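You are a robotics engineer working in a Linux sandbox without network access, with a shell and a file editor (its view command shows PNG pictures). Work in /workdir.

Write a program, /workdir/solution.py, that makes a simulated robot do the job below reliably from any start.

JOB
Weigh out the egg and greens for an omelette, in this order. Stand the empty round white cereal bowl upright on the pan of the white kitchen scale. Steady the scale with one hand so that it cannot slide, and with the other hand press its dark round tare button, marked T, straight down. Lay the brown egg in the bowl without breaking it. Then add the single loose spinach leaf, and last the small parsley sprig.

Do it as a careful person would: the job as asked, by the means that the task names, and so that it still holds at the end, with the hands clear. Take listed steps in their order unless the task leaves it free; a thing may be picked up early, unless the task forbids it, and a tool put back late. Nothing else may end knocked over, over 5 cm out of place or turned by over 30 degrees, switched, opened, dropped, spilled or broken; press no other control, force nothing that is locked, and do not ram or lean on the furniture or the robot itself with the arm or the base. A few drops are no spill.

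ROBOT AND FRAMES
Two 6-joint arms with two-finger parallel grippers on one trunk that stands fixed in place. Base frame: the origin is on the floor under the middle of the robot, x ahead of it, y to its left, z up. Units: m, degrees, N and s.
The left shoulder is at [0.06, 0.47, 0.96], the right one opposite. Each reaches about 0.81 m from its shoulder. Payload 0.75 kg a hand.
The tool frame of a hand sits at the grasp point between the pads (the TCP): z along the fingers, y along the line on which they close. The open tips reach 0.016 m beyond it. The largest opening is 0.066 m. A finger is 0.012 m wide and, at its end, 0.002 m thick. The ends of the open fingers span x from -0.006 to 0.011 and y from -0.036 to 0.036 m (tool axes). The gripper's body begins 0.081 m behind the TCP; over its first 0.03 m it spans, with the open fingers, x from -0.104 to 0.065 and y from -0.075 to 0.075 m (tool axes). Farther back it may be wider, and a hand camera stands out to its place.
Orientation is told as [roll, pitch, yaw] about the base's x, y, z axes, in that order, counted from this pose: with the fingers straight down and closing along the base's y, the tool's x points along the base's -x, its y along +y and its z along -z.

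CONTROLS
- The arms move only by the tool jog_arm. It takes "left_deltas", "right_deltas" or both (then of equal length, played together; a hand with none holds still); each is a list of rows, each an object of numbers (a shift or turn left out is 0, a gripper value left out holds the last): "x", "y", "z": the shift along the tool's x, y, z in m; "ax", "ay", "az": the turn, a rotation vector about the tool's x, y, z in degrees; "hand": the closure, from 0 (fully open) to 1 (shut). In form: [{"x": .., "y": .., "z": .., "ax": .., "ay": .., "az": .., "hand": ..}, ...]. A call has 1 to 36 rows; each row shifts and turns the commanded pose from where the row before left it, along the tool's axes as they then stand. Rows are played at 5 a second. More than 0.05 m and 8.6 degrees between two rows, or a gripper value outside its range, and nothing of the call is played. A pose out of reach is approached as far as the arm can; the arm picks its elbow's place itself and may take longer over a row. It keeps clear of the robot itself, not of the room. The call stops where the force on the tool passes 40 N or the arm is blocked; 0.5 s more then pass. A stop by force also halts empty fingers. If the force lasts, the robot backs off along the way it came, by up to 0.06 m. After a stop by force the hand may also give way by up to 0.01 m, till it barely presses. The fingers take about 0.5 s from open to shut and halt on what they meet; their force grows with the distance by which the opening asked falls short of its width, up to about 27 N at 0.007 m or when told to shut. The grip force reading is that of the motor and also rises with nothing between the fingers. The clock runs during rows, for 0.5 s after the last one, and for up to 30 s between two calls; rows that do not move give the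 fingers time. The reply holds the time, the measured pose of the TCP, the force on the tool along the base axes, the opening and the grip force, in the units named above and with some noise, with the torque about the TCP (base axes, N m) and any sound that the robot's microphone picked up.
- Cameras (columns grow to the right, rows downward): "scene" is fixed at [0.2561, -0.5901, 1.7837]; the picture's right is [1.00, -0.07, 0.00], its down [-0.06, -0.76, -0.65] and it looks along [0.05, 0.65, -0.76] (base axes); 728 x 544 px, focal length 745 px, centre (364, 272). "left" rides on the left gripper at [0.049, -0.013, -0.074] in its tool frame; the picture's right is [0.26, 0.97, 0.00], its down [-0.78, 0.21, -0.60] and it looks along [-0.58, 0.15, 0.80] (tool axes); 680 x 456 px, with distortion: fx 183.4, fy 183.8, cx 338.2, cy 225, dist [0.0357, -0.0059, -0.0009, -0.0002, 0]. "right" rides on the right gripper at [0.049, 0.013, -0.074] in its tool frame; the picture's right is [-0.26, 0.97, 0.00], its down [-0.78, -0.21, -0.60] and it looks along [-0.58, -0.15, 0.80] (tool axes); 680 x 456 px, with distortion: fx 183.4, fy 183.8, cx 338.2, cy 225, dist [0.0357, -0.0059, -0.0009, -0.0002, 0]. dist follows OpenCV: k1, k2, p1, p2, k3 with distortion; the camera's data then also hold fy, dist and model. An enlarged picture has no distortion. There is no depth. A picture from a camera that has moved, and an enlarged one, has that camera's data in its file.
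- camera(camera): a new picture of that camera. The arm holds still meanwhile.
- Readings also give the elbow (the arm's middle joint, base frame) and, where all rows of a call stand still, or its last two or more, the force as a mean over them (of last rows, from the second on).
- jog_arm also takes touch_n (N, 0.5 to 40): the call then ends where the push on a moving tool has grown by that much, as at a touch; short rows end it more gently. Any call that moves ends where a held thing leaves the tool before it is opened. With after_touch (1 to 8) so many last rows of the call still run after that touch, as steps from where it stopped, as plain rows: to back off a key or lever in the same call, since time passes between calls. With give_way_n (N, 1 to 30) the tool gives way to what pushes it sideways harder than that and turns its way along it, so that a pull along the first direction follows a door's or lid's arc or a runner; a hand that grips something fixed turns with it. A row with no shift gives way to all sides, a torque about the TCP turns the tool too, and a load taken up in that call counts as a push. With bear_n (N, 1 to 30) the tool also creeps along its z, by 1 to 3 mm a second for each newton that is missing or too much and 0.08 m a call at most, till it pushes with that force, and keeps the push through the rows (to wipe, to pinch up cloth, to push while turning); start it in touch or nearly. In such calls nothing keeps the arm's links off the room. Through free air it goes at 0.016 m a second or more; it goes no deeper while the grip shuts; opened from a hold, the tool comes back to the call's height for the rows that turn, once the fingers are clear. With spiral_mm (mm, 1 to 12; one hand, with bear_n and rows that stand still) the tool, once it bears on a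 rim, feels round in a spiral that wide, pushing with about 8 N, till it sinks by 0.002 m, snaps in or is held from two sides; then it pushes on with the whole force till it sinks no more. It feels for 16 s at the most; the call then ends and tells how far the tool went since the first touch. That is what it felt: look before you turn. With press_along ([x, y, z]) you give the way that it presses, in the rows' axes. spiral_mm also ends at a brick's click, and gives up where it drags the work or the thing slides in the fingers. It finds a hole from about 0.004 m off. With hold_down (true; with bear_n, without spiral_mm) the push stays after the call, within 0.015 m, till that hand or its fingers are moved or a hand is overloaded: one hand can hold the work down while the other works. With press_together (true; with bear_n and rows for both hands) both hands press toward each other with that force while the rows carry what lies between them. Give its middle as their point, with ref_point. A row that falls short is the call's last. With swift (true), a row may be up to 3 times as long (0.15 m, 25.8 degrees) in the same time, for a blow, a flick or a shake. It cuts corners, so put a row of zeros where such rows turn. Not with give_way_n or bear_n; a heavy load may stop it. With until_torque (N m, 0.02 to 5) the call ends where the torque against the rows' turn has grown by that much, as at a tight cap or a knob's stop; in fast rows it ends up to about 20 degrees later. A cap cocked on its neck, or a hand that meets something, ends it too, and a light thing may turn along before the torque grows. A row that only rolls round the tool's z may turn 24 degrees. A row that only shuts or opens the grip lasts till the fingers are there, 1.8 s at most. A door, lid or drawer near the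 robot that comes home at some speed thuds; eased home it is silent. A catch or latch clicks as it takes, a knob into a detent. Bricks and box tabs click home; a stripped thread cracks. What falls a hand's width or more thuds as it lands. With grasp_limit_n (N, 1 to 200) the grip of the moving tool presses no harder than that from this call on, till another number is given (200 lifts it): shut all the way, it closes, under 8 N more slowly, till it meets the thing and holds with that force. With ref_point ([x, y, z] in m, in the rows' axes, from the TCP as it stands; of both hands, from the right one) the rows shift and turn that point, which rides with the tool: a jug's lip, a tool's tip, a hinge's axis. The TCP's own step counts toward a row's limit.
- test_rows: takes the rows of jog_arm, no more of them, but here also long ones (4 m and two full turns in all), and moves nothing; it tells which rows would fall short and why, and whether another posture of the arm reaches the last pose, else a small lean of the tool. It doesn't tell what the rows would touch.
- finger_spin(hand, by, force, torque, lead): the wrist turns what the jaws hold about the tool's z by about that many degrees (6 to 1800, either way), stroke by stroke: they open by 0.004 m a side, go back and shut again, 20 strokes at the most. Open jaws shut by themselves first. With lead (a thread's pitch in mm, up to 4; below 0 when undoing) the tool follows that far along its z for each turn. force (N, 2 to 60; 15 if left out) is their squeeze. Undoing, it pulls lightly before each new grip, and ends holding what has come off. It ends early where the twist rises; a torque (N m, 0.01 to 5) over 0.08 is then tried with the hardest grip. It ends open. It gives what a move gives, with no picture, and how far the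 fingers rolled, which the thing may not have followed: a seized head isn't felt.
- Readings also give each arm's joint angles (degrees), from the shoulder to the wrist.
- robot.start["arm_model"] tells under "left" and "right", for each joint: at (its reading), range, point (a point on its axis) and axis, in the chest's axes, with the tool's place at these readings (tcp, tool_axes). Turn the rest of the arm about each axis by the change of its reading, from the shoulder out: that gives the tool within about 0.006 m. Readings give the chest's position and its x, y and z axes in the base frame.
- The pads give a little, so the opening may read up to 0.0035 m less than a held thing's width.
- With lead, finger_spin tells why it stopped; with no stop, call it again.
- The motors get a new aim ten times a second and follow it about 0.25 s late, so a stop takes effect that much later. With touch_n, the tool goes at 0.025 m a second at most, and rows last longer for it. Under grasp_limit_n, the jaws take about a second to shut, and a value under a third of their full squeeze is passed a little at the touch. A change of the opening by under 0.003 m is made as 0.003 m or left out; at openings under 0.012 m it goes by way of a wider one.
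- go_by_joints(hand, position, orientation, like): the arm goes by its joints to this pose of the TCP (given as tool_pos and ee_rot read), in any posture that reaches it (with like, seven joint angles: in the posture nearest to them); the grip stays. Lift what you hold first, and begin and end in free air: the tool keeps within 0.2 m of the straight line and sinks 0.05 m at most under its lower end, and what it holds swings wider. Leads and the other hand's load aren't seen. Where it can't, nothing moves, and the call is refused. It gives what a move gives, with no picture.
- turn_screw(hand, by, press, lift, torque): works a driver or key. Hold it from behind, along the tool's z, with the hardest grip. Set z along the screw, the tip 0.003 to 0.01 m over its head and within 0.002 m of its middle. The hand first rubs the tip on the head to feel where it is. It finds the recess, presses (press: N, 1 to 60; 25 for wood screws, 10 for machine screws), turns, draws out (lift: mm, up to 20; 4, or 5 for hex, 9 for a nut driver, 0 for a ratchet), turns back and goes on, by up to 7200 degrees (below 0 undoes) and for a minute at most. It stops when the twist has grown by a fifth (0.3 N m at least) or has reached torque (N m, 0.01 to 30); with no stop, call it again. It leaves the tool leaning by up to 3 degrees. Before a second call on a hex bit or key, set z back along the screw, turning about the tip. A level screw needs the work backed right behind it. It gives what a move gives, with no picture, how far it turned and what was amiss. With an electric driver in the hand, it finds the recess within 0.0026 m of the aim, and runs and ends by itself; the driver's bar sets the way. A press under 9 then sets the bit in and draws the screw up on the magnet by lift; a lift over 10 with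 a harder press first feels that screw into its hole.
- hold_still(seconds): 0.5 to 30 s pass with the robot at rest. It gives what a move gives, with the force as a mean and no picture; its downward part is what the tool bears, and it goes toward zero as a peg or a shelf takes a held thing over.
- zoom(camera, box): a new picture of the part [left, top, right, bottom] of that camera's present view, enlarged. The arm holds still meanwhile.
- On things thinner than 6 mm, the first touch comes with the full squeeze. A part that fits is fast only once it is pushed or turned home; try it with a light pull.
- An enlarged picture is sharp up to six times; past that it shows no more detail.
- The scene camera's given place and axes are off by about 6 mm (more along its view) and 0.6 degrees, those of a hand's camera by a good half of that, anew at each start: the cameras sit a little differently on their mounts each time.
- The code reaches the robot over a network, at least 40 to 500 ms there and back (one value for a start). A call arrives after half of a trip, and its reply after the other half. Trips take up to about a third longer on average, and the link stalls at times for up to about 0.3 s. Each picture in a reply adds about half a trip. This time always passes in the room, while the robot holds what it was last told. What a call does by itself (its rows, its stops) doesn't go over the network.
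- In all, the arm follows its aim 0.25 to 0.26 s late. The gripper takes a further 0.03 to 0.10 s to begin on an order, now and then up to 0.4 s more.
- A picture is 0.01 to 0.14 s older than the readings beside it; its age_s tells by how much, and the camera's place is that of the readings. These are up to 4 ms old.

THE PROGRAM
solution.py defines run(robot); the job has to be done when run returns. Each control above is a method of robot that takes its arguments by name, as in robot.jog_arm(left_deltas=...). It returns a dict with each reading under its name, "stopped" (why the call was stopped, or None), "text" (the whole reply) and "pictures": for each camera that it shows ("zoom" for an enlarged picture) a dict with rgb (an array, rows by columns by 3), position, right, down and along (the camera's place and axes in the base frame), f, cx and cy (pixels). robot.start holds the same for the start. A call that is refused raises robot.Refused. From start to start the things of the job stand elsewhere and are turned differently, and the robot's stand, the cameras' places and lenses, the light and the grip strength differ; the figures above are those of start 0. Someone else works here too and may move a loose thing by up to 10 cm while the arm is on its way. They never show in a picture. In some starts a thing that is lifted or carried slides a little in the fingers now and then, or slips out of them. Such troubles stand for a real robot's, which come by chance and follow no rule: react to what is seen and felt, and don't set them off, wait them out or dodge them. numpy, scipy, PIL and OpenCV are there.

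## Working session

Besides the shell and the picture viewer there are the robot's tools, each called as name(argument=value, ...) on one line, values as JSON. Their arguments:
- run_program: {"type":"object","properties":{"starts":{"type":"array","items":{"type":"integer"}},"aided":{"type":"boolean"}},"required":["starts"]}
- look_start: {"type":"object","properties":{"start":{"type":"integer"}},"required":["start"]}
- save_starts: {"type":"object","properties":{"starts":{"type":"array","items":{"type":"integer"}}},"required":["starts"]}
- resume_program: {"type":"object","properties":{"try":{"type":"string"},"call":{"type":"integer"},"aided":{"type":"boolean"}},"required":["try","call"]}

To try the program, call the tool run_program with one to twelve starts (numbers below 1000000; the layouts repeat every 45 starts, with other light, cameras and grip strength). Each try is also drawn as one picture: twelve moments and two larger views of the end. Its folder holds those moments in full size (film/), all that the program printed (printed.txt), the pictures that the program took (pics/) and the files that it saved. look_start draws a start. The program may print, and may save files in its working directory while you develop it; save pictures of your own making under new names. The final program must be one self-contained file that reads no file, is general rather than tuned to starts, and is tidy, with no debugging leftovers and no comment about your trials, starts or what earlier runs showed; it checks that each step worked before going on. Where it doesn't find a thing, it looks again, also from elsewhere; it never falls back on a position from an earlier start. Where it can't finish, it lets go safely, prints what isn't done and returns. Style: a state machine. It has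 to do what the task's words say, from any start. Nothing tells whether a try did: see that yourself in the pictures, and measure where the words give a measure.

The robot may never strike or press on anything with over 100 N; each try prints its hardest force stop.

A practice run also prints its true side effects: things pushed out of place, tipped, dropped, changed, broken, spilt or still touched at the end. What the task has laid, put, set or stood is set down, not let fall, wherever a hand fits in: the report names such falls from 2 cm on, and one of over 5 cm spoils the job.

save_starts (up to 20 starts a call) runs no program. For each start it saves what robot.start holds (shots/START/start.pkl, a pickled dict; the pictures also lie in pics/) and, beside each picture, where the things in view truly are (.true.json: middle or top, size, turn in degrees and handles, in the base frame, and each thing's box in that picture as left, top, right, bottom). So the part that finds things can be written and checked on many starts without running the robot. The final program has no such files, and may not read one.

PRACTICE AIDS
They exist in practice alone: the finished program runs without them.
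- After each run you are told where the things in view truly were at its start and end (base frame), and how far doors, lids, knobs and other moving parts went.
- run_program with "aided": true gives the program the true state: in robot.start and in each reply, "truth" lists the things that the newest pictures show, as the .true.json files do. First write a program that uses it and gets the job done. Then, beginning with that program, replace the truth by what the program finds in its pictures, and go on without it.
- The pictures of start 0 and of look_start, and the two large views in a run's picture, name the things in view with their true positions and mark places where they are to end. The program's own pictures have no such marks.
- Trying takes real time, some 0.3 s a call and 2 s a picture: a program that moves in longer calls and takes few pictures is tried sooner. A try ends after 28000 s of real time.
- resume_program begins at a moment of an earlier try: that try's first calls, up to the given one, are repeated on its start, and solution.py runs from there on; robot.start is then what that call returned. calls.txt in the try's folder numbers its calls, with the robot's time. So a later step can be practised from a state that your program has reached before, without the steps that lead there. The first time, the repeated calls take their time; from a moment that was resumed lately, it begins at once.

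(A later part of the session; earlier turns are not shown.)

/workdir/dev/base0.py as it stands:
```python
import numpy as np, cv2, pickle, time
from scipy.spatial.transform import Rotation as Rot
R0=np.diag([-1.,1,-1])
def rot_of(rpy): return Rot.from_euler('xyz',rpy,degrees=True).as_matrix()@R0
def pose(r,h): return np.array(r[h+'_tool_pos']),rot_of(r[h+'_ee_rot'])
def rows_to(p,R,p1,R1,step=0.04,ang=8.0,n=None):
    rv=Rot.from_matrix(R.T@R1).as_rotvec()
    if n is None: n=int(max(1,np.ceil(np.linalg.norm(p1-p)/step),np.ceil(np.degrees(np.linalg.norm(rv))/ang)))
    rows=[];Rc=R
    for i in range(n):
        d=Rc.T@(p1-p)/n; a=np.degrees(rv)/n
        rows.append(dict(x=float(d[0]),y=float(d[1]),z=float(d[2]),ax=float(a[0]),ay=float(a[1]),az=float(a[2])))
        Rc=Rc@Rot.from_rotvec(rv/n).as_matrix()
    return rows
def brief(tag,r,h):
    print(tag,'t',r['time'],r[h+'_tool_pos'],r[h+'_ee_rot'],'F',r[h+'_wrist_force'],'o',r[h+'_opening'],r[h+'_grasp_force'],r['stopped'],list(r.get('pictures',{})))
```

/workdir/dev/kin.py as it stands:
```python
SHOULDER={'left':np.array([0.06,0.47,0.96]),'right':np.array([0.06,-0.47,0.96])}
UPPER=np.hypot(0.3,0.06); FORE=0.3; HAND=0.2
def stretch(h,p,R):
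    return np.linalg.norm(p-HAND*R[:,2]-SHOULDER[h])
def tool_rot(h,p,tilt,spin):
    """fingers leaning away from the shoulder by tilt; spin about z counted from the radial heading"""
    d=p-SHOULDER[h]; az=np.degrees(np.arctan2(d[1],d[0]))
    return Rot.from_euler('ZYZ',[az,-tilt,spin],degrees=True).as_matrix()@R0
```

View /workdir/pics/t.png

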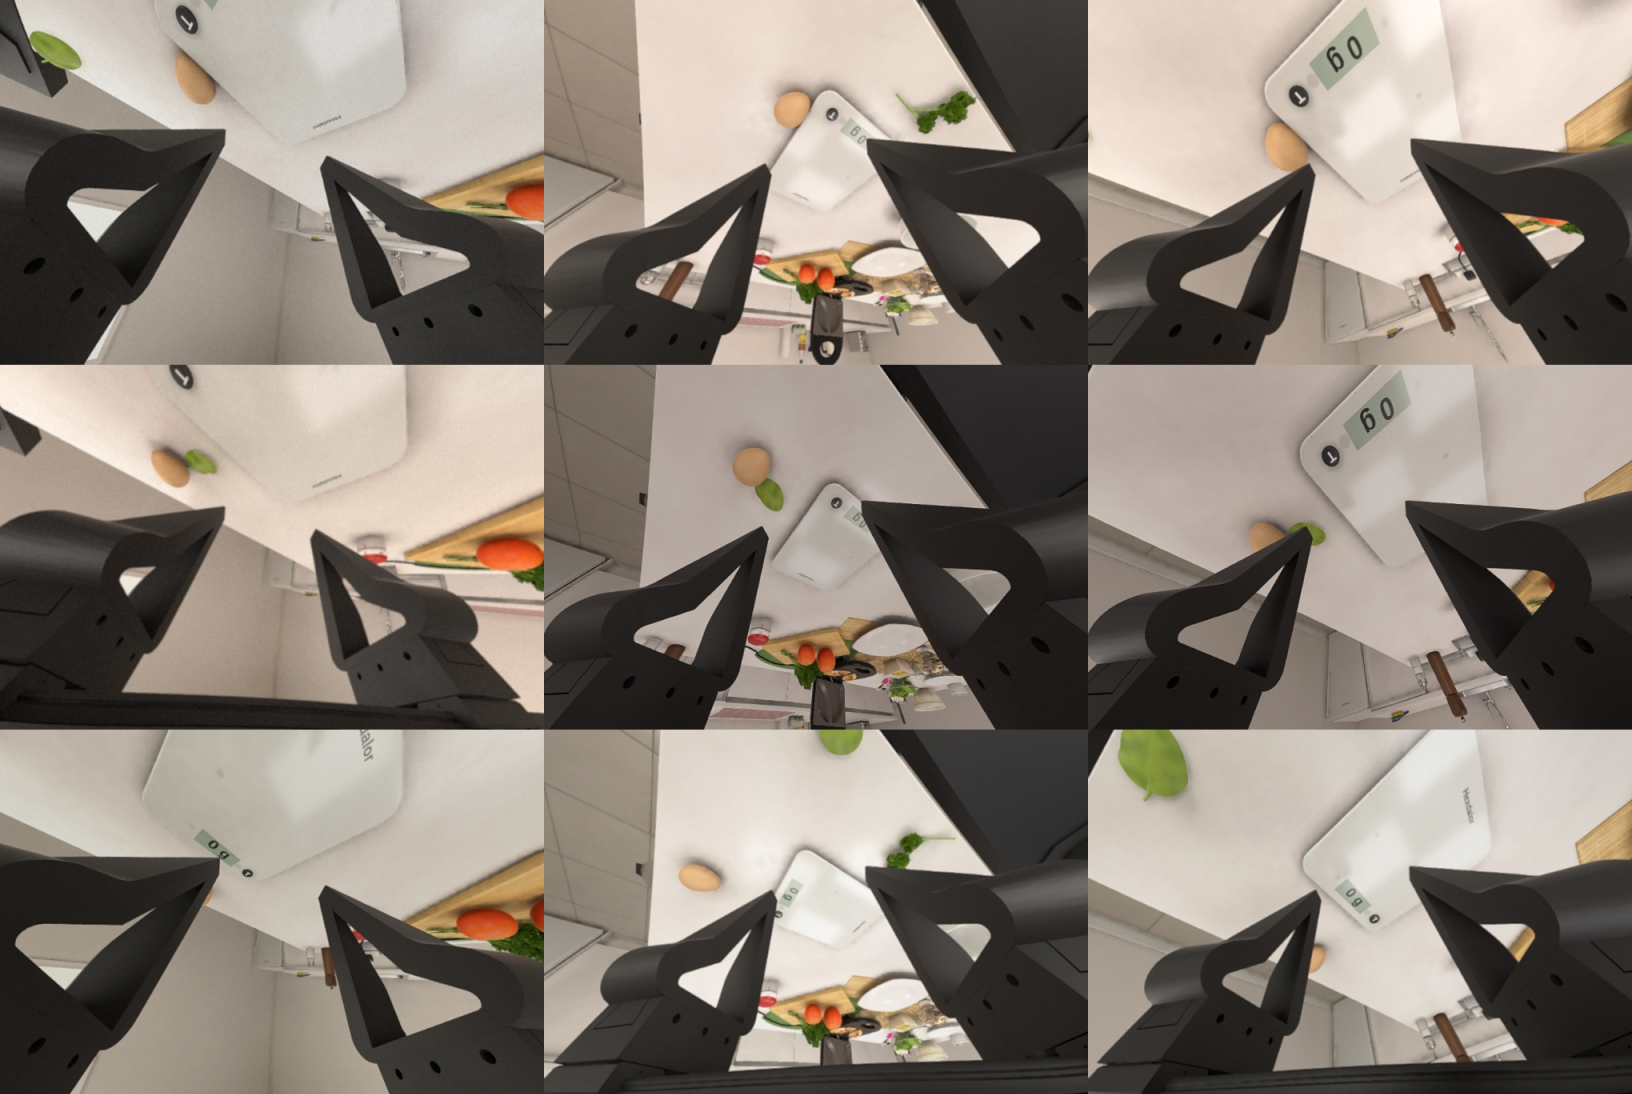

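```bash
cd /workdir; cat > dev/view0.py <<'E'
from scipy.optimize import least_squares
from scipy import ndimage as ndi
class View:
    def __init__(s,pic):
        s.rgb=pic['rgb']; s.C=np.array(pic['position'],float)
        A=np.array([pic['right'],pic['down'],pic['along']],float); u,_,vt=np.linalg.svd(A); s.A=u@vt
        s.K=np.array([[pic['f'],0,pic['cx']],[0,pic.get('fy',pic['f']),pic['cy']],[0,0,1.]])
        s.dist=np.array(pic.get('dist',np.zeros(5)),float)
    def project(s,X,A=None,C=None):
        A=s.A if A is None else A; C=s.C if C is None else C
        q=(np.asarray(X)-C)@A.T; z=np.maximum(q[...,2],1e-3); x=q[...,0]/z; y=q[...,1]/z
        r2=np.minimum(x*x+y*y,6.0); k1,k2,p1,p2,k3=s.dist; g=1+r2*(k1+r2*(k2+r2*k3))
        xd=x*g+2*p1*x*y+p2*(r2+2*x*x); yd=y*g+p1*(r2+2*y*y)+2*p2*x*y
        return np.stack([s.K[0,0]*xd+s.K[0,2],s.K[1,1]*yd+s.K[1,2]],-1)
E
cat > dev/t4.py <<'E'
exec(open('dev/base0.py').read()); exec(open('dev/kin.py').read()); exec(open('dev/view0.py').read())
import sys
def scale_model():
    P=[];N=[];K=[]
    for t in np.linspace(-0.088,0.088,30):
        for s in(1,-1): P.append([t,s*0.085,0]);N.append([0,s,0]);K.append(0)
    for t in np.linspace(-0.063,0.063,22):
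        for s in(1,-1): P.append([s*0.11,t,0]);N.append([s,0,0]);K.append(0)
    for t in np.linspace(-0.027,0.027,14):
        for s in(1,-1): P.append([0.087+s*0.012,t,0]);N.append([s,0,0]);K.append(1)
    for t in np.linspace(-0.009,0.009,6):
        for s in(1,-1): P.append([0.087+t,s*0.030,0]);N.append([0,s,0]);K.append(1)
    for a in np.linspace(0,2*np.pi,20,endpoint=False):
        P.append([0.0865+0.009*np.cos(a),0.055+0.009*np.sin(a),0.002]);N.append([np.cos(a),np.sin(a),0]);K.append(2)
    return np.array(P),np.array(N,float),np.array(K)
def samp(im,uv): return ndi.map_coordinates(im,[uv[...,1],uv[...,0]],order=1,mode='nearest')
out=[]
for s in (2,14,48):
    T,log=pickle.load(open(f'runs/005_start{s}/log.pkl','rb')); T={t['name']:t for t in T}
    c=np.array(T['kitchen scale']['centre']);c[2]=0.918
    yaw=np.radians(T['kitchen scale']['yaw']-90); Rs=Rot.from_euler('z',yaw).as_matrix()
    P,N,K=scale_model();P=P@Rs.T+c;N=N@Rs.T
    tiles=[]
    for h,r,pic in log:
        v=View(pic); p,R=pose(r,h)
        rgb=v.rgb.astype('f4'); L=np.log(rgb.mean(2)+5); G=np.log(rgb[...,1]+5)-np.log(rgb[...,0]+5)
        dark=(cv2.GaussianBlur(rgb.mean(2),(0,0),1)<90).astype('u1'); dark=cv2.dilate(cv2.morphologyEx(dark,cv2.MORPH_OPEN,np.ones((15,15))),np.ones((15,15)))
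        def cam(x):
            D=Rot.from_rotvec(x[:3]).as_matrix(); return v.A@D.T, D@(v.C-p)+p+x[3:]
        Lb=cv2.GaussianBlur(L,(0,0),0.8);Gb=cv2.GaussianBlur(G,(0,0),0.8)
        def resp(x,w):
            A,C=cam(x);uv=v.project(P,A,C);tv=v.project(P+0.001*np.cross([0,0,1],N),A,C)-uv;n=np.stack([tv[:,1],-tv[:,0]],1);n/=np.linalg.norm(n,axis=1)[:,None]
            n*=np.sign(((v.project(P+0.001*N,A,C)-uv)*n).sum(1))[:,None]
            ok=(uv[:,0]>3)&(uv[:,0]<676)&(uv[:,1]>3)&(uv[:,1]<452)&(samp(dark,uv)<0.5)
            t=np.arange(-w-0.5,w+0.6,0.5);q=uv[:,None]+n[:,None]*t[None,:,None]
            l=samp(Lb,q);g=samp(Gb,q);dl=l[:,2:]-l[:,:-2];dg=g[:,2:]-g[:,:-2]
            sc=np.where((K==0)[:,None],np.maximum(0,-dl*0.6-dg*2),np.where((K==1)[:,None],-dg*2+np.minimum(dl,0.05)*0.3,dl*0.5))
            return uv,n,ok,t[1:-1],sc
        def score(x):
            uv,n,ok,t,sc=resp(x,1.5); return (np.minimum(sc.max(1),0.06)*ok*np.where(K==0,1,2)).sum()
        best=None;rng=np.random.default_rng(0)
        cands=[np.r_[rng.normal(0,0.04,3),rng.normal(0,0.005,3)] for i in range(700)]
        cands.sort(key=lambda x:-score(x))
        for x in cands[:10]:
            for w in (8,5,3,2,2):
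                uv,n,ok,t,sc=resp(x,w); k=(sc*np.exp(-0.5*(t/(w*1.2))**2)).argmax(1); m=sc[np.arange(len(k)),k]; ok=ok&(m>0.006)
                tg=uv+n*t[k][:,None]
                x=least_squares(lambda x:np.r_[((v.project(P,*cam(x))-tg)*n).sum(1)[ok],x[:3]/0.1,x[3:]/0.02],x,loss='cauchy',f_scale=w/4,x_scale=[.1,.1,.1,.02,.02,.02],max_nfev=8).x
            sc=score(x)
            if best is None or sc>best[0]: best=(sc,x,ok.sum())
        sc,x,no=best
        print(s,h,r[h+'_joint angles'],'| sc %.1f n %d'%(sc,no),'rot(tool)',np.round(np.degrees(R.T@x[:3]),1),'rot(base)',np.round(np.degrees(x[:3]),1),'dp',np.round(x[3:]*1000,1),flush=True)
        im=v.rgb[:,:,::-1].copy()
        for q in v.project(P,*cam(x)): cv2.circle(im,(int(round(q[0])),int(round(q[1]))),1,(0,0,255),-1)
        tiles.append(im[:300,140:540]); out.append((s,h,r,x,sc,no))
    tiles+=[tiles[0]*0]*2
    cv2.imwrite(f'pics/fit{s}.png',cv2.resize(np.vstack([np.hstack(tiles[i*7:i*7+7]) for i in range(4)]),None,fx=0.7,fy=0.7,interpolation=cv2.INTER_AREA))
pickle.dump(out,open('dev/fits.pkl','wb'))
E
time python3 dev/t4.py | sed 's/, 0.0,//; s/  */ /g'
```

```text
2 left [51.1, 27.6 45.6, 0.1, 106.8, 0.5] | sc 8.9 n 127 rot(tool) [ 4.1 -1.7 5.1] rot(base) [-4. 2.1 -5.1] dp [-4.2 -5.1 0.6]
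2 left [51.0, 27.6 45.7, -0.1, 106.5, 39.7] | sc 9.4 n 123 rot(tool) [4.8 1.7 5.4] rot(base) [-4.4 2.6 -5.4] dp [ 1.4 -0.3 1.2]
2 left [51.0, 27.6 45.9, 0.0, 106.2, -39.6] | sc 11.2 n 142 rot(tool) [ 2.1 -4. 5.1] rot(base) [-4. 2.1 -5.2] dp [-8.5 -5.5 0.8]
2 left [51.0, 27.7 46.1, -0.1, 106.3, -0.3] | sc 8.2 n 121 rot(tool) [ 4.2 -2.2 5.2] rot(base) [-4.3 1.9 -5.2] dp [-4.5 -4.6 -0.5]
2 left [51.0, 37.0 39.6, -0.1, 103.8, -0.1] | sc 4.9 n 83 rot(tool) [-3.1 -2.5 4.1] rot(base) [ 0. -3.9 -4.1] dp [-16.2 -12.3 3.4]
2 left [51.1, 13.9 69.4, -0.1, 98.0, 0.0] | sc 11.4 n 161 rot(tool) [ 4.2 -1.9 4.4] rot(base) [-4.2 2.1 -4.3] dp [-5.4 -8. -1.3]
2 left [51.0, 23.8 54.8, 0.1, 82.2, -0.1] | sc 11.7 n 160 rot(tool) [ 3.9 -2.1 3.3] rot(base) [-3.2 0.7 -4.4] dp [-3.4 -3.2 3.8]
2 left [50.9, 29.5 55.1, 0.2, 65.3, -0.2] | sc 5.3 n 87 rot(tool) [ 3. -1.2 2.2] rot(base) [-1.8 0.4 -3.4] dp [-0.4 -3.3 8.1]
2 left [42.5, 34.3 43.0, 0.1, 92.6, -0.1] | sc 10.9 n 138 rot(tool) [ 3.9 -1.9 4.1] rot(base) [-3.6 0.8 -4.7] dp [-2.7 -4.6 5.3]
2 left [59.3, 34.4 44.4, -0.1, 92.2, -0.2] | sc 10.4 n 145 rot(tool) [ 4.4 -1.9 4. ] rot(base) [-3.5 2.2 -4.7] dp [-3.7 -3.3 3.8]
2 left [51.1, 34.1 46.6, 0.0, 91.2, 69.5] | sc 11.2 n 139 rot(tool) [3.3 3.4 3.8] rot(base) [-3.8 1.8 -4.4] dp [1.5 2.3 3.5]
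2 left [51.0, 33.9 47.2, 0.1, 90.7, -70.0] | sc 11.0 n 146 rot(tool) [-0. -4.4 3.9] rot(base) [-3.4 1.8 -4.4] dp [-9.3 -3.3 3.3]
2 left [51.1, 36.0 43.2, -0.1, 100.2, -0.4] | sc 4.6 n 83 rot(tool) [ 4.4 -2.7 4.7] rot(base) [-4.8 1.7 -4.7] dp [-3.6 -3.8 -1.3]
2 right [49.7, 27.7 46.9, -0.5, 105.7, 0.1] | sc 8.0 n 130 rot(tool) [ 0.8 -5.2 -0.7] rot(base) [ 3.4 -4. 0.7] dp [-6.2 9.6 -6. ]
2 right [49.8, 27.8 46.6, -0.5, 105.9, -39.9] | sc 8.9 n 149 rot(tool) [ 3.5 -3.5 -0.8] rot(base) [ 3.4 -3.5 0.8] dp [-5.5 10.4 -4.4]
2 right [49.8, 28.0 46.3, -0.3, 106.2, 39.7] | sc 9.9 n 145 rot(tool) [-2.6 -3.8 -0.7] rot(base) [ 3.2 -3.3 0.7] dp [-5.6 8.5 -3.8]
2 right [49.8, 28.0 46.3, -0.4, 106.1, 0.1] | sc 8.0 n 130 rot(tool) [ 0.7 -5.2 -0.6] rot(base) [ 3.5 -3.9 0.6] dp [-6. 9.3 -6. ]
2 right [49.9, 37.0 40.6, -0.4, 103.3, 0.1] | sc 8.3 n 129 rot(tool) [ 0.7 -4.9 -0.6] rot(base) [ 3.3 -3.8 0.6] dp [-5.1 9.3 -5. ]
2 right [49.7, 15.0 68.9, -0.4, 98.0, -0.2] | sc 8.0 n 132 rot(tool) [ 0.9 -4.6 -0.9] rot(base) [ 3. -3.6 1. ] dp [-5.2 10.6 -4.4]
2 right [49.9, 24.6 54.0, -0.4, 82.2, 0.0] | sc 7.5 n 132 rot(tool) [ 0.4 -4.6 -0.8] rot(base) [ 3.1 -3.4 0.7] dp [-4.7 9.4 2.8]
2 right [49.9, 29.9 55.1, -0.5, 65.2, -0.1] | sc 2.5 n 60 rot(tool) [-0.1 -4.2 -0.5] rot(base) [ 3.1 -2.9 0.6] dp [-2.4 9.1 6.1]
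2 right [58.1, 34.2 44.6, -0.5, 91.7, 0.0] | sc 10.0 n 150 rot(tool) [ 0.5 -3.9 -0.8] rot(base) [ 3. -2.6 0.8] dp [-6.2 12.7 0.3]
2 right [41.6, 35.4 43.8, -0.5, 92.4, 0.2] | sc 6.7 n 99 rot(tool) [ 0.9 -5. -0.9] rot(base) [ 2.6 -4.5 0.8] dp [-4.6 8.8 -0.5]
2 right [49.6, 34.6 46.9, -0.5, 90.8, -70.1] | sc 9.8 n 137 rot(tool) [ 4.5 -1.2 -0.8] rot(base) [ 3.2 -3.4 0.7] dp [-4.8 11.5 -0.3]
2 right [49.8, 34.4 47.2, -0.6, 90.9, 69.9] | sc 10.7 n 140 rot(tool) [-3.8 -1.9 -0.9] rot(base) [ 2.8 -3.2 0.9] dp [-5.3 9.3 -0.8]
2 right [49.7, 36.3 43.5, -0.4, 100.4, 0.1] | sc 8.1 n 128 rot(tool) [ 0.4 -4.9 -0.6] rot(base) [ 3.5 -3.5 0.6] dp [-4.5 9.2 -4.6]
14 left [49.3, 27.3 46.7, 0.1, 106.1, 0.5] | sc 5.5 n 97 rot(tool) [ 1.8 -4.8 5. ] rot(base) [-4.8 -1.8 -5. ] dp [-9.9 0.7 -0.7]
14 left [49.3, 27.4 46.6, -0.1, 106.1, 39.9] | sc 10.3 n 143 rot(tool) [ 3.9 -1.5 5.1] rot(base) [-4. -0.8 -5.1] dp [-9.2 -1.6 5.8]
14 left [49.3, 27.4 46.5, -0.1, 106.1, -39.9] | sc 10.3 n 145 rot(tool) [-0.8 -4. 4.9] rot(base) [-4. -0.8 -4.9] dp [-5.7 0.1 4.2]
14 left [49.3, 27.7 46.2, -0.1, 106.2, -0.5] | sc 5.7 n 100 rot(tool) [ 1.9 -5.2 5.1] rot(base) [-5.2 -1.9 -5.1] dp [-9.5 2.2 -1.5]
14 left [49.4, 36.5 40.5, -0.1, 103.3, -0.5] | sc 5.7 n 99 rot(tool) [ 2.1 -4.7 4.8] rot(base) [-4.9 -1.4 -4.8] dp [-8.8 1.1 1.7]
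14 left [49.2, 14.3 69.5, -0.1, 97.5, -0.5] | sc 7.9 n 124 rot(tool) [ 1.7 -3.3 4.8] rot(base) [-3.7 -0.8 -4.8] dp [-6.8 -3.3 4.4]
14 left [49.3, 24.0 54.7, 0.1, 81.9, -0.2] | sc 10.6 n 160 rot(tool) [ 1.9 -4.3 4. ] rot(base) [-3.6 -2.5 -4.4] dp [-11. 3. 4.7]
14 left [49.3, 29.5 55.3, 0.0, 64.8, -0.2] | sc 3.5 n 77 rot(tool) [ 1.5 -3.2 3.4] rot(base) [-2.1 -2.4 -3.7] dp [-9. 1.8 8.1]
14 left [40.8, 34.1 43.9, 0.1, 92.3, -0.2] | sc 10.4 n 139 rot(tool) [ 1.4 -3.6 4.3] rot(base) [-2.8 -2.3 -4.5] dp [-9.6 -1.4 8. ]
14 left [57.5, 33.5 44.8, 0.0, 91.6, -0.3] | sc 9.5 n 146 rot(tool) [ 2.2 -3.7 4.5] rot(base) [-3.9 -0.8 -4.8] dp [-9.4 2.4 7. ]
14 left [49.5, 33.7 46.9, 0.0, 90.7, 69.6] | sc 10.3 n 143 rot(tool) [ 3.3 -0.2 4.3] rot(base) [-2.6 -1.8 -4.4] dp [-11.1 -6.2 8.2]
14 left [49.4, 33.6 47.1, -0.1, 90.7, -70.0] | sc 10.1 n 147 rot(tool) [-2.9 -3.2 4.3] rot(base) [-3.7 -1.5 -4.5] dp [-4.5 0.8 6.2]
14 left [49.4, 35.9 43.7, -0.2, 100.4, -0.4] | sc 5.3 n 94 rot(tool) [ 1.4 -4.4 4.4] rot(base) [-4.2 -1.8 -4.4] dp [-9.6 -0.5 2.2]
14 right [50.3, 27.5 47.1, -0.5, 105.9, 0.2] | sc 7.1 n 118 rot(tool) [-1.6 -1.1 -0.1] rot(base) [1.9 0.5 0.1] dp [-5.3 1.6 -3.4]
14 right [50.4, 27.9 46.4, -0.7, 106.2, -39.4] | sc 8.7 n 143 rot(tool) [-0.7 -1.8 -0.1] rot(base) [1.9 0.7 0.1] dp [-7.1 1.3 -1.9]
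14 right [50.4, 28.1 46.9, -0.7, 105.7, 39.6] | sc 9.6 n 135 rot(tool) [-2.9 0.1 -0.1] rot(base) [2.9 0.6 0.1] dp [-3.4 -1.7 -4.4]
14 right [50.5, 28.1 46.6, -0.7, 105.9, 0.1] | sc 7.1 n 119 rot(tool) [-1.6 -1.3 -0.1] rot(base) [2. 0.4 0.1] dp [-5.3 1.6 -3.6]
14 right [50.4, 36.8 41.4, -0.6, 102.6, 0.1] | sc 6.2 n 102 rot(tool) [-1.9 -1.2 0. ] rot(base) [ 2.1 0.7 -0.1] dp [-3.8 1. -2.3]
14 right [50.5, 14.3 69.6, -0.6, 97.8, 0.2] | sc 8.6 n 135 rot(tool) [-1.8 -1.1 0.2] rot(base) [ 2. 0.6 -0.2] dp [-5.6 3.4 -4.1]
14 right [50.5, 24.5 54.3, -0.7, 82.3, 0.2] | sc 9.9 n 160 rot(tool) [-1.7 -1.5 0.7] rot(base) [ 2.3 0.4 -0.1] dp [-4.7 -0.3 -1.9]
14 right [50.5, 30.4 55.2, -0.8, 65.5, 0.2] | sc 3.2 n 75 rot(tool) [-1.4 -0.7 1.3] rot(base) [ 1.7 1. -0.4] dp [-1.9 -0.4 2. ]
14 right [58.8, 33.9 45.4, -0.8, 91.3, 0.0] | sc 10.5 n 143 rot(tool) [-1.9 -0.4 0.3] rot(base) [1.3 1.4 0.1] dp [-3.6 1.3 1.1]
14 right [42.0, 34.1 44.4, -0.6, 91.9, -0.1] | sc 11.1 n 140 rot(tool) [-1.4 -1.2 0.3] rot(base) [ 1.9 0.1 -0. ] dp [-4.9 1.5 0.8]
14 right [50.2, 34.1 47.1, -0.7, 90.9, -69.8] | sc 11.0 n 145 rot(tool) [ 0.4 -1.8 0.4] rot(base) [ 1.8 0.6 -0.2] dp [-6.6 -0.1 -0.6]
14 right [50.4, 34.1 47.5, -0.6, 90.6, 69.9] | sc 10.4 n 133 rot(tool) [-1. 1.5 0.2] rot(base) [1.5 1.1 0. ] dp [-0.9 0. 1.1]
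14 right [50.3, 36.5 43.5, -0.6, 100.7, 0.2] | sc 5.8 n 98 rot(tool) [-2. -1.1 0.1] rot(base) [ 2.2 0.8 -0.1] dp [-3.4 1.2 -2.2]
48 left [49.3, 26.7 47.5, 0.2, 105.4, -0.1] | sc 9.9 n 138 rot(tool) [-2.8 3.4 1.2] rot(base) [ 4.4 0.1 -1.2] dp [ 9.7 3.3 -8.8]
48 left [49.5, 27.4 46.4, -0.1, 106.0, 39.5] | sc 3.8 n 71 rot(tool) [-4.1 2. 1.2] rot(base) [ 4.3 1.2 -1.1] dp [13.4 8.5 -6.4]
48 left [49.5, 27.5 46.5, -0.1, 105.9, -39.7] | sc 10.3 n 133 rot(tool) [-0.5 3.9 1. ] rot(base) [ 3.9 -0.4 -1. ] dp [ 4.3 1.1 -11.1]
48 left [49.5, 27.5 46.5, 0.0, 105.9, -0.4] | sc 10.0 n 139 rot(tool) [-2.5 3.5 1.3] rot(base) [ 4.3 0.3 -1.3] dp [10.6 3.5 -8.7]
48 left [49.5, 36.3 41.1, 0.0, 102.9, -0.4] | sc 9.2 n 125 rot(tool) [-2.8 3.2 1.2] rot(base) [ 4.2 -0.1 -1.2] dp [ 8.4 4.2 -9. ]
48 left [49.6, 13.8 69.8, 0.0, 97.6, -0.3] | sc 10.3 n 151 rot(tool) [-2.6 3.5 1.6] rot(base) [ 4.3 0.3 -1.6] dp [13.3 2.9 -9.3]
48 left [49.5, 23.8 54.9, 0.1, 81.9, -0.2] | sc 8.9 n 130 rot(tool) [-2.5 3.2 1.9] rot(base) [ 4.4 -0.2 -1. ] dp [ 10.2 2.6 -10.6]
48 left [49.5, 29.2 55.5, -0.1, 64.9, -0.1] | sc 8.7 n 119 rot(tool) [-2.4 3.6 2.5] rot(base) [ 4.9 -0.3 -1. ] dp [10.2 0.2 -9.5]
48 left [41.1, 33.8 44.3, 0.4, 91.9, -0.2] | sc 4.3 n 79 rot(tool) [-2.3 3.8 1.4] rot(base) [ 4.4 1.2 -1. ] dp [ 9.7 1.7 -6.2]
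48 left [57.9, 34.4 43.7, 0.0, 92.4, -0.1] | sc 10.1 n 145 rot(tool) [-2. 4.4 1.5] rot(base) [ 4.9 0.5 -1.1] dp [13.7 2.6 -6.8]
48 left [49.6, 34.1 47.0, 0.0, 90.6, 69.5] | sc 9.7 n 124 rot(tool) [-4.3 -0.4 1.9] rot(base) [ 4.3 0.8 -1.6] dp [12.5 11.2 -8.3]
48 left [49.6, 34.0 46.7, 0.1, 90.9, -69.8] | sc 6.3 n 97 rot(tool) [1.4 3.8 1.4] rot(base) [ 4.1 -0.8 -1. ] dp [ 0.1 0.9 -10.2]
48 left [49.6, 36.1 43.4, 0.0, 100.5, -0.3] | sc 8.9 n 116 rot(tool) [-3.2 3.5 0.7] rot(base) [ 4.8 -0.2 -0.7] dp [ 6.9 3.1 -7.3]
48 right [49.1, 27.5 47.1, -0.5, 105.9, 0.3] | sc 6.4 n 115 rot(tool) [-4.4 -2.8 -0.1] rot(base) [5. 1.4 0.1] dp [-4.4 -5.1 3.1]
48 right [49.1, 27.8 46.7, -0.5, 105.9, -40.0] | sc 9.4 n 144 rot(tool) [-1.4 -4.8 0.1] rot(base) [ 4.8 1.3 -0.1] dp [-4.2 -3.4 5. ]
48 right [49.1, 27.8 46.6, -0.5, 105.9, 39.8] | sc 9.8 n 138 rot(tool) [-5.5 0.6 -0.2] rot(base) [5.3 1.5 0.2] dp [-5.5 -6.7 3.9]
48 right [49.1, 27.9 46.5, -0.5, 106.1, 0.1] | sc 6.2 n 111 rot(tool) [-4.5 -3. 0. ] rot(base) [ 5.2 1.4 -0. ] dp [-4.4 -5.5 3.3]
48 right [49.1, 36.8 41.0, -0.5, 103.3, 0.1] | sc 4.6 n 91 rot(tool) [-4.3 -3. -0.1] rot(base) [5.1 1.2 0. ] dp [-4.3 -5.3 3.6]
48 right [49.2, 14.6 69.1, -0.5, 98.4, 0.2] | sc 9.2 n 154 rot(tool) [-4.6 -2.6 0.5] rot(base) [ 5. 1.7 -0.7] dp [-3.2 -1.9 2.6]
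48 right [49.1, 24.1 55.1, -0.5, 81.8, -0.1] | sc 10.2 n 160 rot(tool) [-4. -2.7 1.7] rot(base) [ 4.9 1.5 -0.3] dp [-5.1 -7.1 6.6]
48 right [49.1, 30.1 55.5, -0.5, 64.9, -0.1] | sc 7.0 n 114 rot(tool) [-3.6 -2.4 2.7] rot(base) [ 4.8 1.8 -0.6] dp [-3. -8.9 8.2]
48 right [57.5, 34.2 44.6, -0.6, 91.6, -0.2] | sc 10.5 n 145 rot(tool) [-4.6 -2.6 1.1] rot(base) [ 4.8 2.6 -0.2] dp [-2.3 -6.3 8.8]
48 right [40.8, 34.3 44.3, -0.7, 92.1, 0.0] | sc 10.4 n 144 rot(tool) [-3.9 -2.3 1.2] rot(base) [ 4.6 0.9 -0.5] dp [-5.7 -4.8 7.7]
48 right [49.0, 34.2 47.0, -0.7, 90.8, -69.6] | sc 10.4 n 153 rot(tool) [ 1.1 -4.5 0.9] rot(base) [ 4.6 1.3 -0.3] dp [-2.8 -2.7 7.9]
48 right [49.1, 34.1 46.8, -0.7, 91.1, 69.9] | sc 10.1 n 141 rot(tool) [-3.5 3.2 1.2] rot(base) [ 4.5 1.8 -0.5] dp [-6.8 -3. 8.3]
48 right [49.0, 36.3 43.8, -0.4, 100.4, 0.3] | sc 4.3 n 89 rot(tool) [-4.5 -2.9 0.4] rot(base) [ 5.1 1.4 -0.4] dp [-3.8 -4.6 4.9]
real	0m32.061s
user	0m31.998s
sys	0m0.207s
```

```bash
cd /workdir; cat >> dev/kin.py <<'E'
def Rz(a): c,s=np.cos(a),np.sin(a); return np.array([[c,-s,0],[s,c,0],[0,0,1.]])
def Ry(a): c,s=np.cos(a),np.sin(a); return np.array([[c,0,s],[0,1.,0],[-s,0,c]])
def fk(h,q,full=False):
    A=Rz(q[0]);S=SHOULDER[h];E=S+A@Ry(q[1])@[0.06,0,0.3];B=A@Ry(q[1]+q[2]);W=E+FORE*B[:,2]
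    C=B@Rz(q[3]);R=C@Ry(q[4])@Rz(q[5]);p=W+HAND*R[:,2]
    if not full: return p,R
    ax=[np.array([0,0,1.]),A[:,1],A[:,1],B[:,2],C[:,1],R[:,2]];o=[S,S,E,W,W,W]
    J=np.array([np.r_[np.cross(a,p-b),a] for a,b in zip(ax,o)]).T
    return p,R,J
def ik(h,p,R):
    w=p-HAND*R[:,2]-SHOULDER[h];q0=np.arctan2(w[1],w[0]);r=np.hypot(w[0],w[1]);L=min(np.linalg.norm(w),UPPER+FORE-1e-6)
    off=np.arctan2(0.06,0.3);bend=np.arccos((L*L-UPPER**2-FORE**2)/(2*UPPER*FORE))
    q1=np.arctan2(r,w[2])-np.arctan2(FORE*np.sin(bend),UPPER+FORE*np.cos(bend))-off;q2=bend+off
    M=(Rz(q0)@Ry(q1+q2)).T@R
    return np.array([q0,q1,q2,np.arctan2(M[1,2],M[0,2]),np.arccos(np.clip(M[2,2],-1,1)),np.arctan2(M[2,1],-M[2,0])])
def joints(r,h):
    j=np.radians(r[h+'_joint angles']);s=-1 if h=='left' else 1
    return np.array([s*j[0],j[1],j[3],s*j[4],j[5],s*j[6]])
E
cat dev/base0.py dev/kin.py > solution.py; cat >> solution.py <<'E'
def run(robot):
    r=robot.start
    cmd={h:pose(r,h) for h in('left','right')}
    log=[]
    def go(tag,h,p,R,hold=0,n=None,hand=None,**kw):
        rows=rows_to(*cmd[h],p,R,step=0.035,n=n)+[{}]*hold
        if hand is not None: rows[0]['hand']=hand
        r=robot.jog_arm(**{h+'_deltas':rows},**kw); cmd[h]=(p,R)
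        log.append((tag,h,p,R,{k:v for k,v in r.items() if k not in('pictures','truth')}))
        return r
    h='right'
    p=np.array([0.33,-0.2,1.05]);R=tool_rot(h,p,0,0)
    go('start',h,p,R,1)
    q0=ik(h,p,R)
    for j in range(6):
        q=q0.copy()
        for s in [1]*5+[-1]*8+[1]*3:
            q[j]+=np.radians(0.6)*s
            go('j%d'%j,h,*fk(h,q))
    for k in range(4): go('wait',h,*cmd[h],hold=4)
    rng=np.random.default_rng(1)
    for k in range(40):
        a=rng.uniform(0.6,1.2);d=rng.uniform(0.28,0.66);tilt=max(0,(d-0.48)*200)
        p=SHOULDER[h]+d*np.array([np.cos(a),np.sin(a),0]);p[2]=rng.uniform(1.03,1.08)
        go('rand',h,p,tool_rot(h,p,tilt,rng.uniform(-60,60)),1)
    pickle.dump(log,open('log.pkl','wb'))
E
```

```text
(no output)
```

run_program(starts=[12])

```text
start 12: the program ran to its end; ended at 193 s after 141 calls; force stops 0; side effects: none; picture: runs/006_start12/film.png
truly, at the start (base frame, m): cereal bowl middle [0.426, 0.329, 0.934], turned 23.0 degrees; kitchen scale pan top [0.564, 0.067, 0.918], turned -91.0 degrees; kitchen scale middle [0.546, 0.067, 0.909], turned -91.0 degrees; kitchen scale tare button middle [0.459, 0.013, 0.919], slid to -0.0 (shut 0.0, open 0.002); egg middle [0.504, -0.144, 0.919], turned -146.0 degrees; spinach leaf middle [0.361, -0.159, 0.904], turned 55.0 degrees; parsley sprig middle [0.37, 0.102, 0.921], turned -112.0 degrees
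truly, at the end (base frame, m): cereal bowl middle [0.426, 0.329, 0.934], turned 23.0 degrees; kitchen scale pan top [0.564, 0.067, 0.918], turned -91.0 degrees; kitchen scale middle [0.546, 0.067, 0.909], turned -91.0 degrees; kitchen scale tare button middle [0.459, 0.013, 0.919], slid to -0.0 (shut 0.0, open 0.002); egg middle [0.504, -0.144, 0.919], turned -146.0 degrees; spinach leaf middle [0.361, -0.159, 0.904], turned 55.0 degrees; parsley sprig middle [0.37, 0.102, 0.921], turned -112.0 degrees; top right island drawer middle [0.527, 0.07, 0.779], slid to 0.0 (shut 0.0, open 0.475)
truly, parts that move: kitchen scale tare button slides from 0 (shut) to 2 (open) mm: -0 at the start, -0 to -0 on the way, -0 at the end; top right island drawer slides from 0 (shut) to 475 (open) mm: 0 at the start, 0 to 0 on the way, 0 at the end; second right island drawer slides from 0 (shut) to 475 (open) mm: 0 at the start, 0 to 0 on the way, 0 at the end; dial turns from 0 (shut) to 355 (open) degrees: 0 at the start, 0 to 0 on the way, 0 at the end
```

```bash
cd /workdir; cat > dev/t5.py <<'E'
exec(open('dev/base0.py').read()); exec(open('dev/kin.py').read())
np.set_printoptions(suppress=True,linewidth=200,precision=1)
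log=pickle.load(open('runs/006_start12/log.pkl','rb'))
prev=None
for i,(tag,h,p,R,r) in enumerate(log):
    qc=ik(h,p,R);qm=joints(r,h);pm,Rm=pose(r,h);p2,R2,J=fk(h,qm,True)
    tau=J.T@np.r_[r[h+'_wrist_force'],r[h+'_ft_torque']]
    dq=np.degrees(qc-prev) if prev is not None else qc*0
    if tag[0]=='j':
        j=int(tag[1]); 
        if j<5: print(tag,'cmd %.1f e %.2f tau %.2f'%(np.degrees(qc[j]),np.degrees(qc[j]-qm[j]),tau[j]),end=' | ' if i%4 else '\n')
    elif i<125: print(tag,'dq',dq[:5],'e',np.degrees(qc-qm),'tau',tau[:5],'fk',(p2-pm)*1000,'q1 %.0f'%np.degrees(qm[1]))
    prev=qc
E
python3 dev/t5.py | sed 's/  */ /g'
```

```text
start dq [0. 0. 0. 0. 0.] e [-0.1 0.2 -0.7 0.4 -0. -0.3] tau [-0.1 1.2 4.9 -0.1 3.2] fk [ 0.6 0.3 -0.4] q1 4
j0 cmd 45.6 e -0.10 tau -0.27 | j0 cmd 46.2 e -0.20 tau -0.41 | j0 cmd 46.8 e -0.20 tau -0.08 | j0 cmd 47.4 e 0.10 tau -0.16
j0 cmd 48.0 e -0.10 tau -0.33 | j0 cmd 47.4 e -0.50 tau 0.24 | j0 cmd 46.8 e -0.30 tau 0.33 | j0 cmd 46.2 e -0.40 tau -0.06
j0 cmd 45.6 e -0.40 tau 0.05 | j0 cmd 45.0 e -0.40 tau 0.17 | j0 cmd 44.4 e -0.50 tau 0.31 | j0 cmd 43.8 e -0.20 tau 0.14
j0 cmd 43.2 e -0.30 tau 0.47 | j0 cmd 43.8 e 0.10 tau -0.24 | j0 cmd 44.4 e 0.20 tau -0.28 | j0 cmd 45.0 e 0.10 tau -0.21
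j1 cmd 4.8 e 0.01 tau -0.75 | j1 cmd 5.4 e 0.11 tau -0.86 | j1 cmd 6.0 e 0.01 tau -0.81 | j1 cmd 6.6 e -0.09 tau -0.22
j1 cmd 7.2 e 0.01 tau -0.36 | j1 cmd 6.6 e -0.69 tau -0.68 | j1 cmd 6.0 e -1.29 tau 1.06 | j1 cmd 5.4 e -1.79 tau 1.23
j1 cmd 4.8 e -1.99 tau 1.13 | j1 cmd 4.2 e -1.99 tau 1.66 | j1 cmd 3.6 e -1.99 tau 1.75 | j1 cmd 3.0 e -2.09 tau 1.79
j1 cmd 2.4 e -2.09 tau 2.12 | j1 cmd 3.0 e -1.49 tau 0.36 | j1 cmd 3.6 e -0.79 tau 0.66 | j1 cmd 4.2 e -0.29 tau -0.34
j2 cmd 87.3 e 0.70 tau -2.36 | j2 cmd 87.9 e 0.40 tau -2.21 | j2 cmd 88.5 e 0.70 tau -2.07 | j2 cmd 89.1 e 0.60 tau -1.72
j2 cmd 89.7 e 0.40 tau -2.56 | j2 cmd 89.1 e -0.10 tau 3.75 | j2 cmd 88.5 e -0.40 tau 4.14 | j2 cmd 87.9 e -0.20 tau 4.48
j2 cmd 87.3 e -0.30 tau 4.07 | j2 cmd 86.7 e -0.20 tau 4.25 | j2 cmd 86.1 e -0.10 tau 4.47 | j2 cmd 85.5 e -0.30 tau 3.89
j2 cmd 84.9 e -0.10 tau 4.88 | j2 cmd 85.5 e 0.50 tau -2.51 | j2 cmd 86.1 e 0.60 tau -2.51 | j2 cmd 86.7 e 0.60 tau -2.15
j3 cmd 0.6 e 0.70 tau -0.10 | j3 cmd 1.2 e 0.70 tau -0.11 | j3 cmd 1.8 e 0.60 tau 0.00 | j3 cmd 2.4 e 0.60 tau -0.02
j3 cmd 3.0 e 0.80 tau -0.19 | j3 cmd 2.4 e 0.50 tau -0.01 | j3 cmd 1.8 e 0.30 tau -0.00 | j3 cmd 1.2 e 0.30 tau 0.20
j3 cmd 0.6 e 0.30 tau 0.11 | j3 cmd -0.0 e 0.20 tau 0.23 | j3 cmd -0.6 e 0.20 tau 0.23 | j3 cmd -1.2 e 0.40 tau 0.11
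j3 cmd -1.8 e 0.10 tau 0.33 | j3 cmd -1.2 e 0.70 tau -0.12 | j3 cmd -0.6 e 0.70 tau -0.12 | j3 cmd -0.0 e 0.80 tau -0.28
j4 cmd 89.7 e 0.09 tau -0.66 | j4 cmd 90.3 e 0.09 tau 0.23 | j4 cmd 90.9 e -0.01 tau -0.64 | j4 cmd 91.5 e -0.21 tau 1.26
j4 cmd 92.1 e 0.29 tau -1.49 | j4 cmd 91.5 e -0.41 tau 1.09 | j4 cmd 90.9 e -0.51 tau 0.67 | j4 cmd 90.3 e -0.41 tau 0.21
j4 cmd 89.7 e -0.41 tau -0.88 | j4 cmd 89.1 e -0.21 tau -0.35 | j4 cmd 88.5 e -0.71 tau 1.50 | j4 cmd 87.9 e -0.71 tau 0.98
j4 cmd 87.3 e -0.71 tau 0.97 | j4 cmd 87.9 e 0.09 tau -0.80 | j4 cmd 88.5 e 0.19 tau 0.08 | j4 cmd 89.1 e -0.21 tau 1.54
wait dq [0. 0. 0. 0. 0.] e [-0.3 -0.5 0.1 0.6 -0.2 0.2] tau [-0.3 0.3 1.1 -0.1 0.5] fk [ 0.1 0.3 -0.3] q1 5
wait dq [0. 0. 0. 0. 0.] e [-0.3 -0.5 0.1 0.6 -0.2 0.2] tau [-0.1 0.3 1. 0. 0.5] fk [ 0. 0.3 -0.4] q1 5
wait dq [0. 0. 0. 0. 0.] e [-0.3 -0.5 0.2 0.6 -0.2 0.2] tau [0.2 0.4 1.1 0.1 0.5] fk [0.3 0.6 0. ] q1 5
wait dq [0. 0. 0. 0. 0.] e [-0.3 -0.5 0.2 0.6 -0.2 0.2] tau [0. 0. 0.8 0. 0.5] fk [ 0.2 0.6 -0.1] q1 5
rand dq [ 7. 36.1 -47.9 0. -20.5] e [-0. -0.7 0.8 0.5 -1. -0.2] tau [0.4 3.9 7. 0. 5.8] fk [ 0.3 0.5 -0.8] q1 41
rand dq [ -6.9 -23.6 26.5 -0. 29.3] e [-0.4 -2.4 0.8 0.5 -0.2 0.2] tau [-0.1 -0.8 -5.5 -0.2 -4.6] fk [ 0.3 0.3 -0.4] q1 19
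rand dq [ 8.2 -29.8 37.4 0. -7.6] e [-0.3 -1.3 0.1 0.6 -0.2 -0.8] tau [-0.2 -0. -4.1 -0.1 -2.3] fk [ 0.4 0.2 -0.4] q1 -12
rand dq [ -7.6 47. -57.7 -0. -9.2] e [-0.2 -0.2 -0.1 0.5 -0.5 0.3] tau [0.3 3.2 6.6 0.2 5.2] fk [ 0.3 0.1 -0.9] q1 34
rand dq [ -6.7 -19.4 29.5 0. 9.8] e [-0.5 -2.1 0.7 0.5 -0.2 -0.3] tau [ 0.4 -0.1 -5.1 0. -4.3] fk [ 0.4 0. -0.3] q1 17
rand dq [21.2 -9.4 10.1 0. -0.8] e [-0.1 -2.1 0.6 0.6 -0.2 -0.5] tau [-0.3 -0.2 -4.8 -0.1 -3.1] fk [ 0.5 0.1 -0.3] q1 7
rand dq [ 7.3 27.3 -40.4 0. -1.9] e [ 0. -0.3 -0.3 0.5 -0.2 0.3] tau [0.2 3.2 6.6 0.2 5.2] fk [ 0.1 0.4 -0.8] q1 33
rand dq [-27.5 11.1 -14.5 -0. -15.3] e [-0.2 -2.3 3.9 0.4 -2.2 0.3] tau [ 0.9 -2.9 -2.7 0.3 -1.7] fk [ 0.5 -0. -0.4] q1 46
rand dq [15.9 -8.9 10.6 -0. 12.9] e [ 0.1 -1.9 0.4 0.3 -0.5 0.1] tau [-0.8 3.9 4.7 -0.2 2.9] fk [ 0.2 0.5 -1.2] q1 37
rand dq [-20.1 -9. 14.5 0. 13.3] e [-0.2 -2.5 1. 0.5 -0.4 0.5] tau [ 0.4 0.2 -3.2 0.1 -3.4] fk [ 0.4 0.4 -0.4] q1 28
rand dq [ 20.7 12.1 -18.3 0. -18.3] e [ 0. -1. 1.3 0.7 -1.6 -0.1] tau [-0.3 4. 6.9 -0. 6. ] fk [ 0.3 0.3 -0.5] q1 39
rand dq [ 6.8 -13.7 20.5 -0. 18. ] e [ 0.1 -2. -0. 0.5 0.1 -0.1] tau [-0.7 -1.2 -6. -0.2 -5.2] fk [ 0.5 0.4 -0.4] q1 26
rand dq [-23.8 12.8 -20.4 0. -14.6] e [-0.1 -1.3 1.9 0.6 -1.7 0.1] tau [0.4 2.9 6. 0.1 5.7] fk [ 0.5 0.4 -0.4] q1 38
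rand dq [ 1.5 -2.8 9.4 -0. -5.3] e [ 0.1 -2.9 1.1 0.5 -0.8 0.2] tau [-0.1 -2.5 -7.1 -0.2 -6.1] fk [ 0.4 0.3 -0.4] q1 37
rand dq [ 22.8 6.4 -17. -0. 6.2] e [-0. -1.5 2. 0.6 -1.6 -0.1] tau [-0.5 3.8 5.9 -0.2 5.5] fk [ 0.6 0.5 -0.6] q1 42
rand dq [-20. -55. 76.1 0. 4.3] e [-0.2 -0.8 0.3 0.4 -0.2 -0.2] tau [ 0.2 -0.2 -4.1 0.2 -2.9] fk [ 0.3 0.2 -0.5] q1 -14
rand dq [ 19.3 19.8 -18.1 0. -1.8] e [ 0.2 0.3 -0.8 0.6 -0.2 0.3] tau [-0.2 1.2 4.9 -0.1 2.5] fk [ 0.5 0.1 -0.5] q1 5
rand dq [ -1. 35.7 -49.3 -0. -19.7] e [-0.1 -0.1 -0.9 0.5 -0.4 0.2] tau [0.2 2.9 6.2 0.1 5.6] fk [ 0.2 0.4 -0.2] q1 41
rand dq [ 3.1 -24.7 30.4 0. 27.6] e [-0.5 -2.2 0.4 0.9 -0.1 -0.1] tau [ 0.3 -0.5 -5.5 0. -4.6] fk [ 0.1 0. -0.3] q1 18
rand dq [ -7.6 27.1 -42.9 -0. -14.1] e [-0.4 -1.2 1.8 1.1 -1.5 -0.1] tau [-0.1 3.3 5.1 -0.1 5.1] fk [ 0.3 0.2 -0.2] q1 45
rand dq [ -0.5 -40.9 59.9 0. 10.8] e [-0.4 -1.8 0.3 0.8 0.1 0.1] tau [ 0.4 -0.6 -5.1 0. -3.7] fk [ 0.2 0.4 -0.3] q1 4
rand dq [ 5.9 -13.2 14.3 0. -1.2] e [-0.1 -1.4 -0.1 0.8 -0.1 -0.2] tau [ 0. -0.2 -4.3 -0.1 -2.3] fk [ 0.3 0.2 -0.1] q1 -9
rand dq [-15.7 18.5 -20.5 0. 2. ] e [-0.1 0.5 -1.3 0.6 0.5 0.1] tau [0.4 1.4 5.2 0.1 2.8] fk [-0. 0.2 -0.6] q1 7
rand dq [ 0.7 -22.4 29.7 0. -7.3] e [ 0.2 -1.5 0.4 0.5 -0.5 -0.3] tau [-0.5 -0. -3.9 -0.3 -2.1] fk [ 0.3 0.3 -0.3] q1 -13
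```

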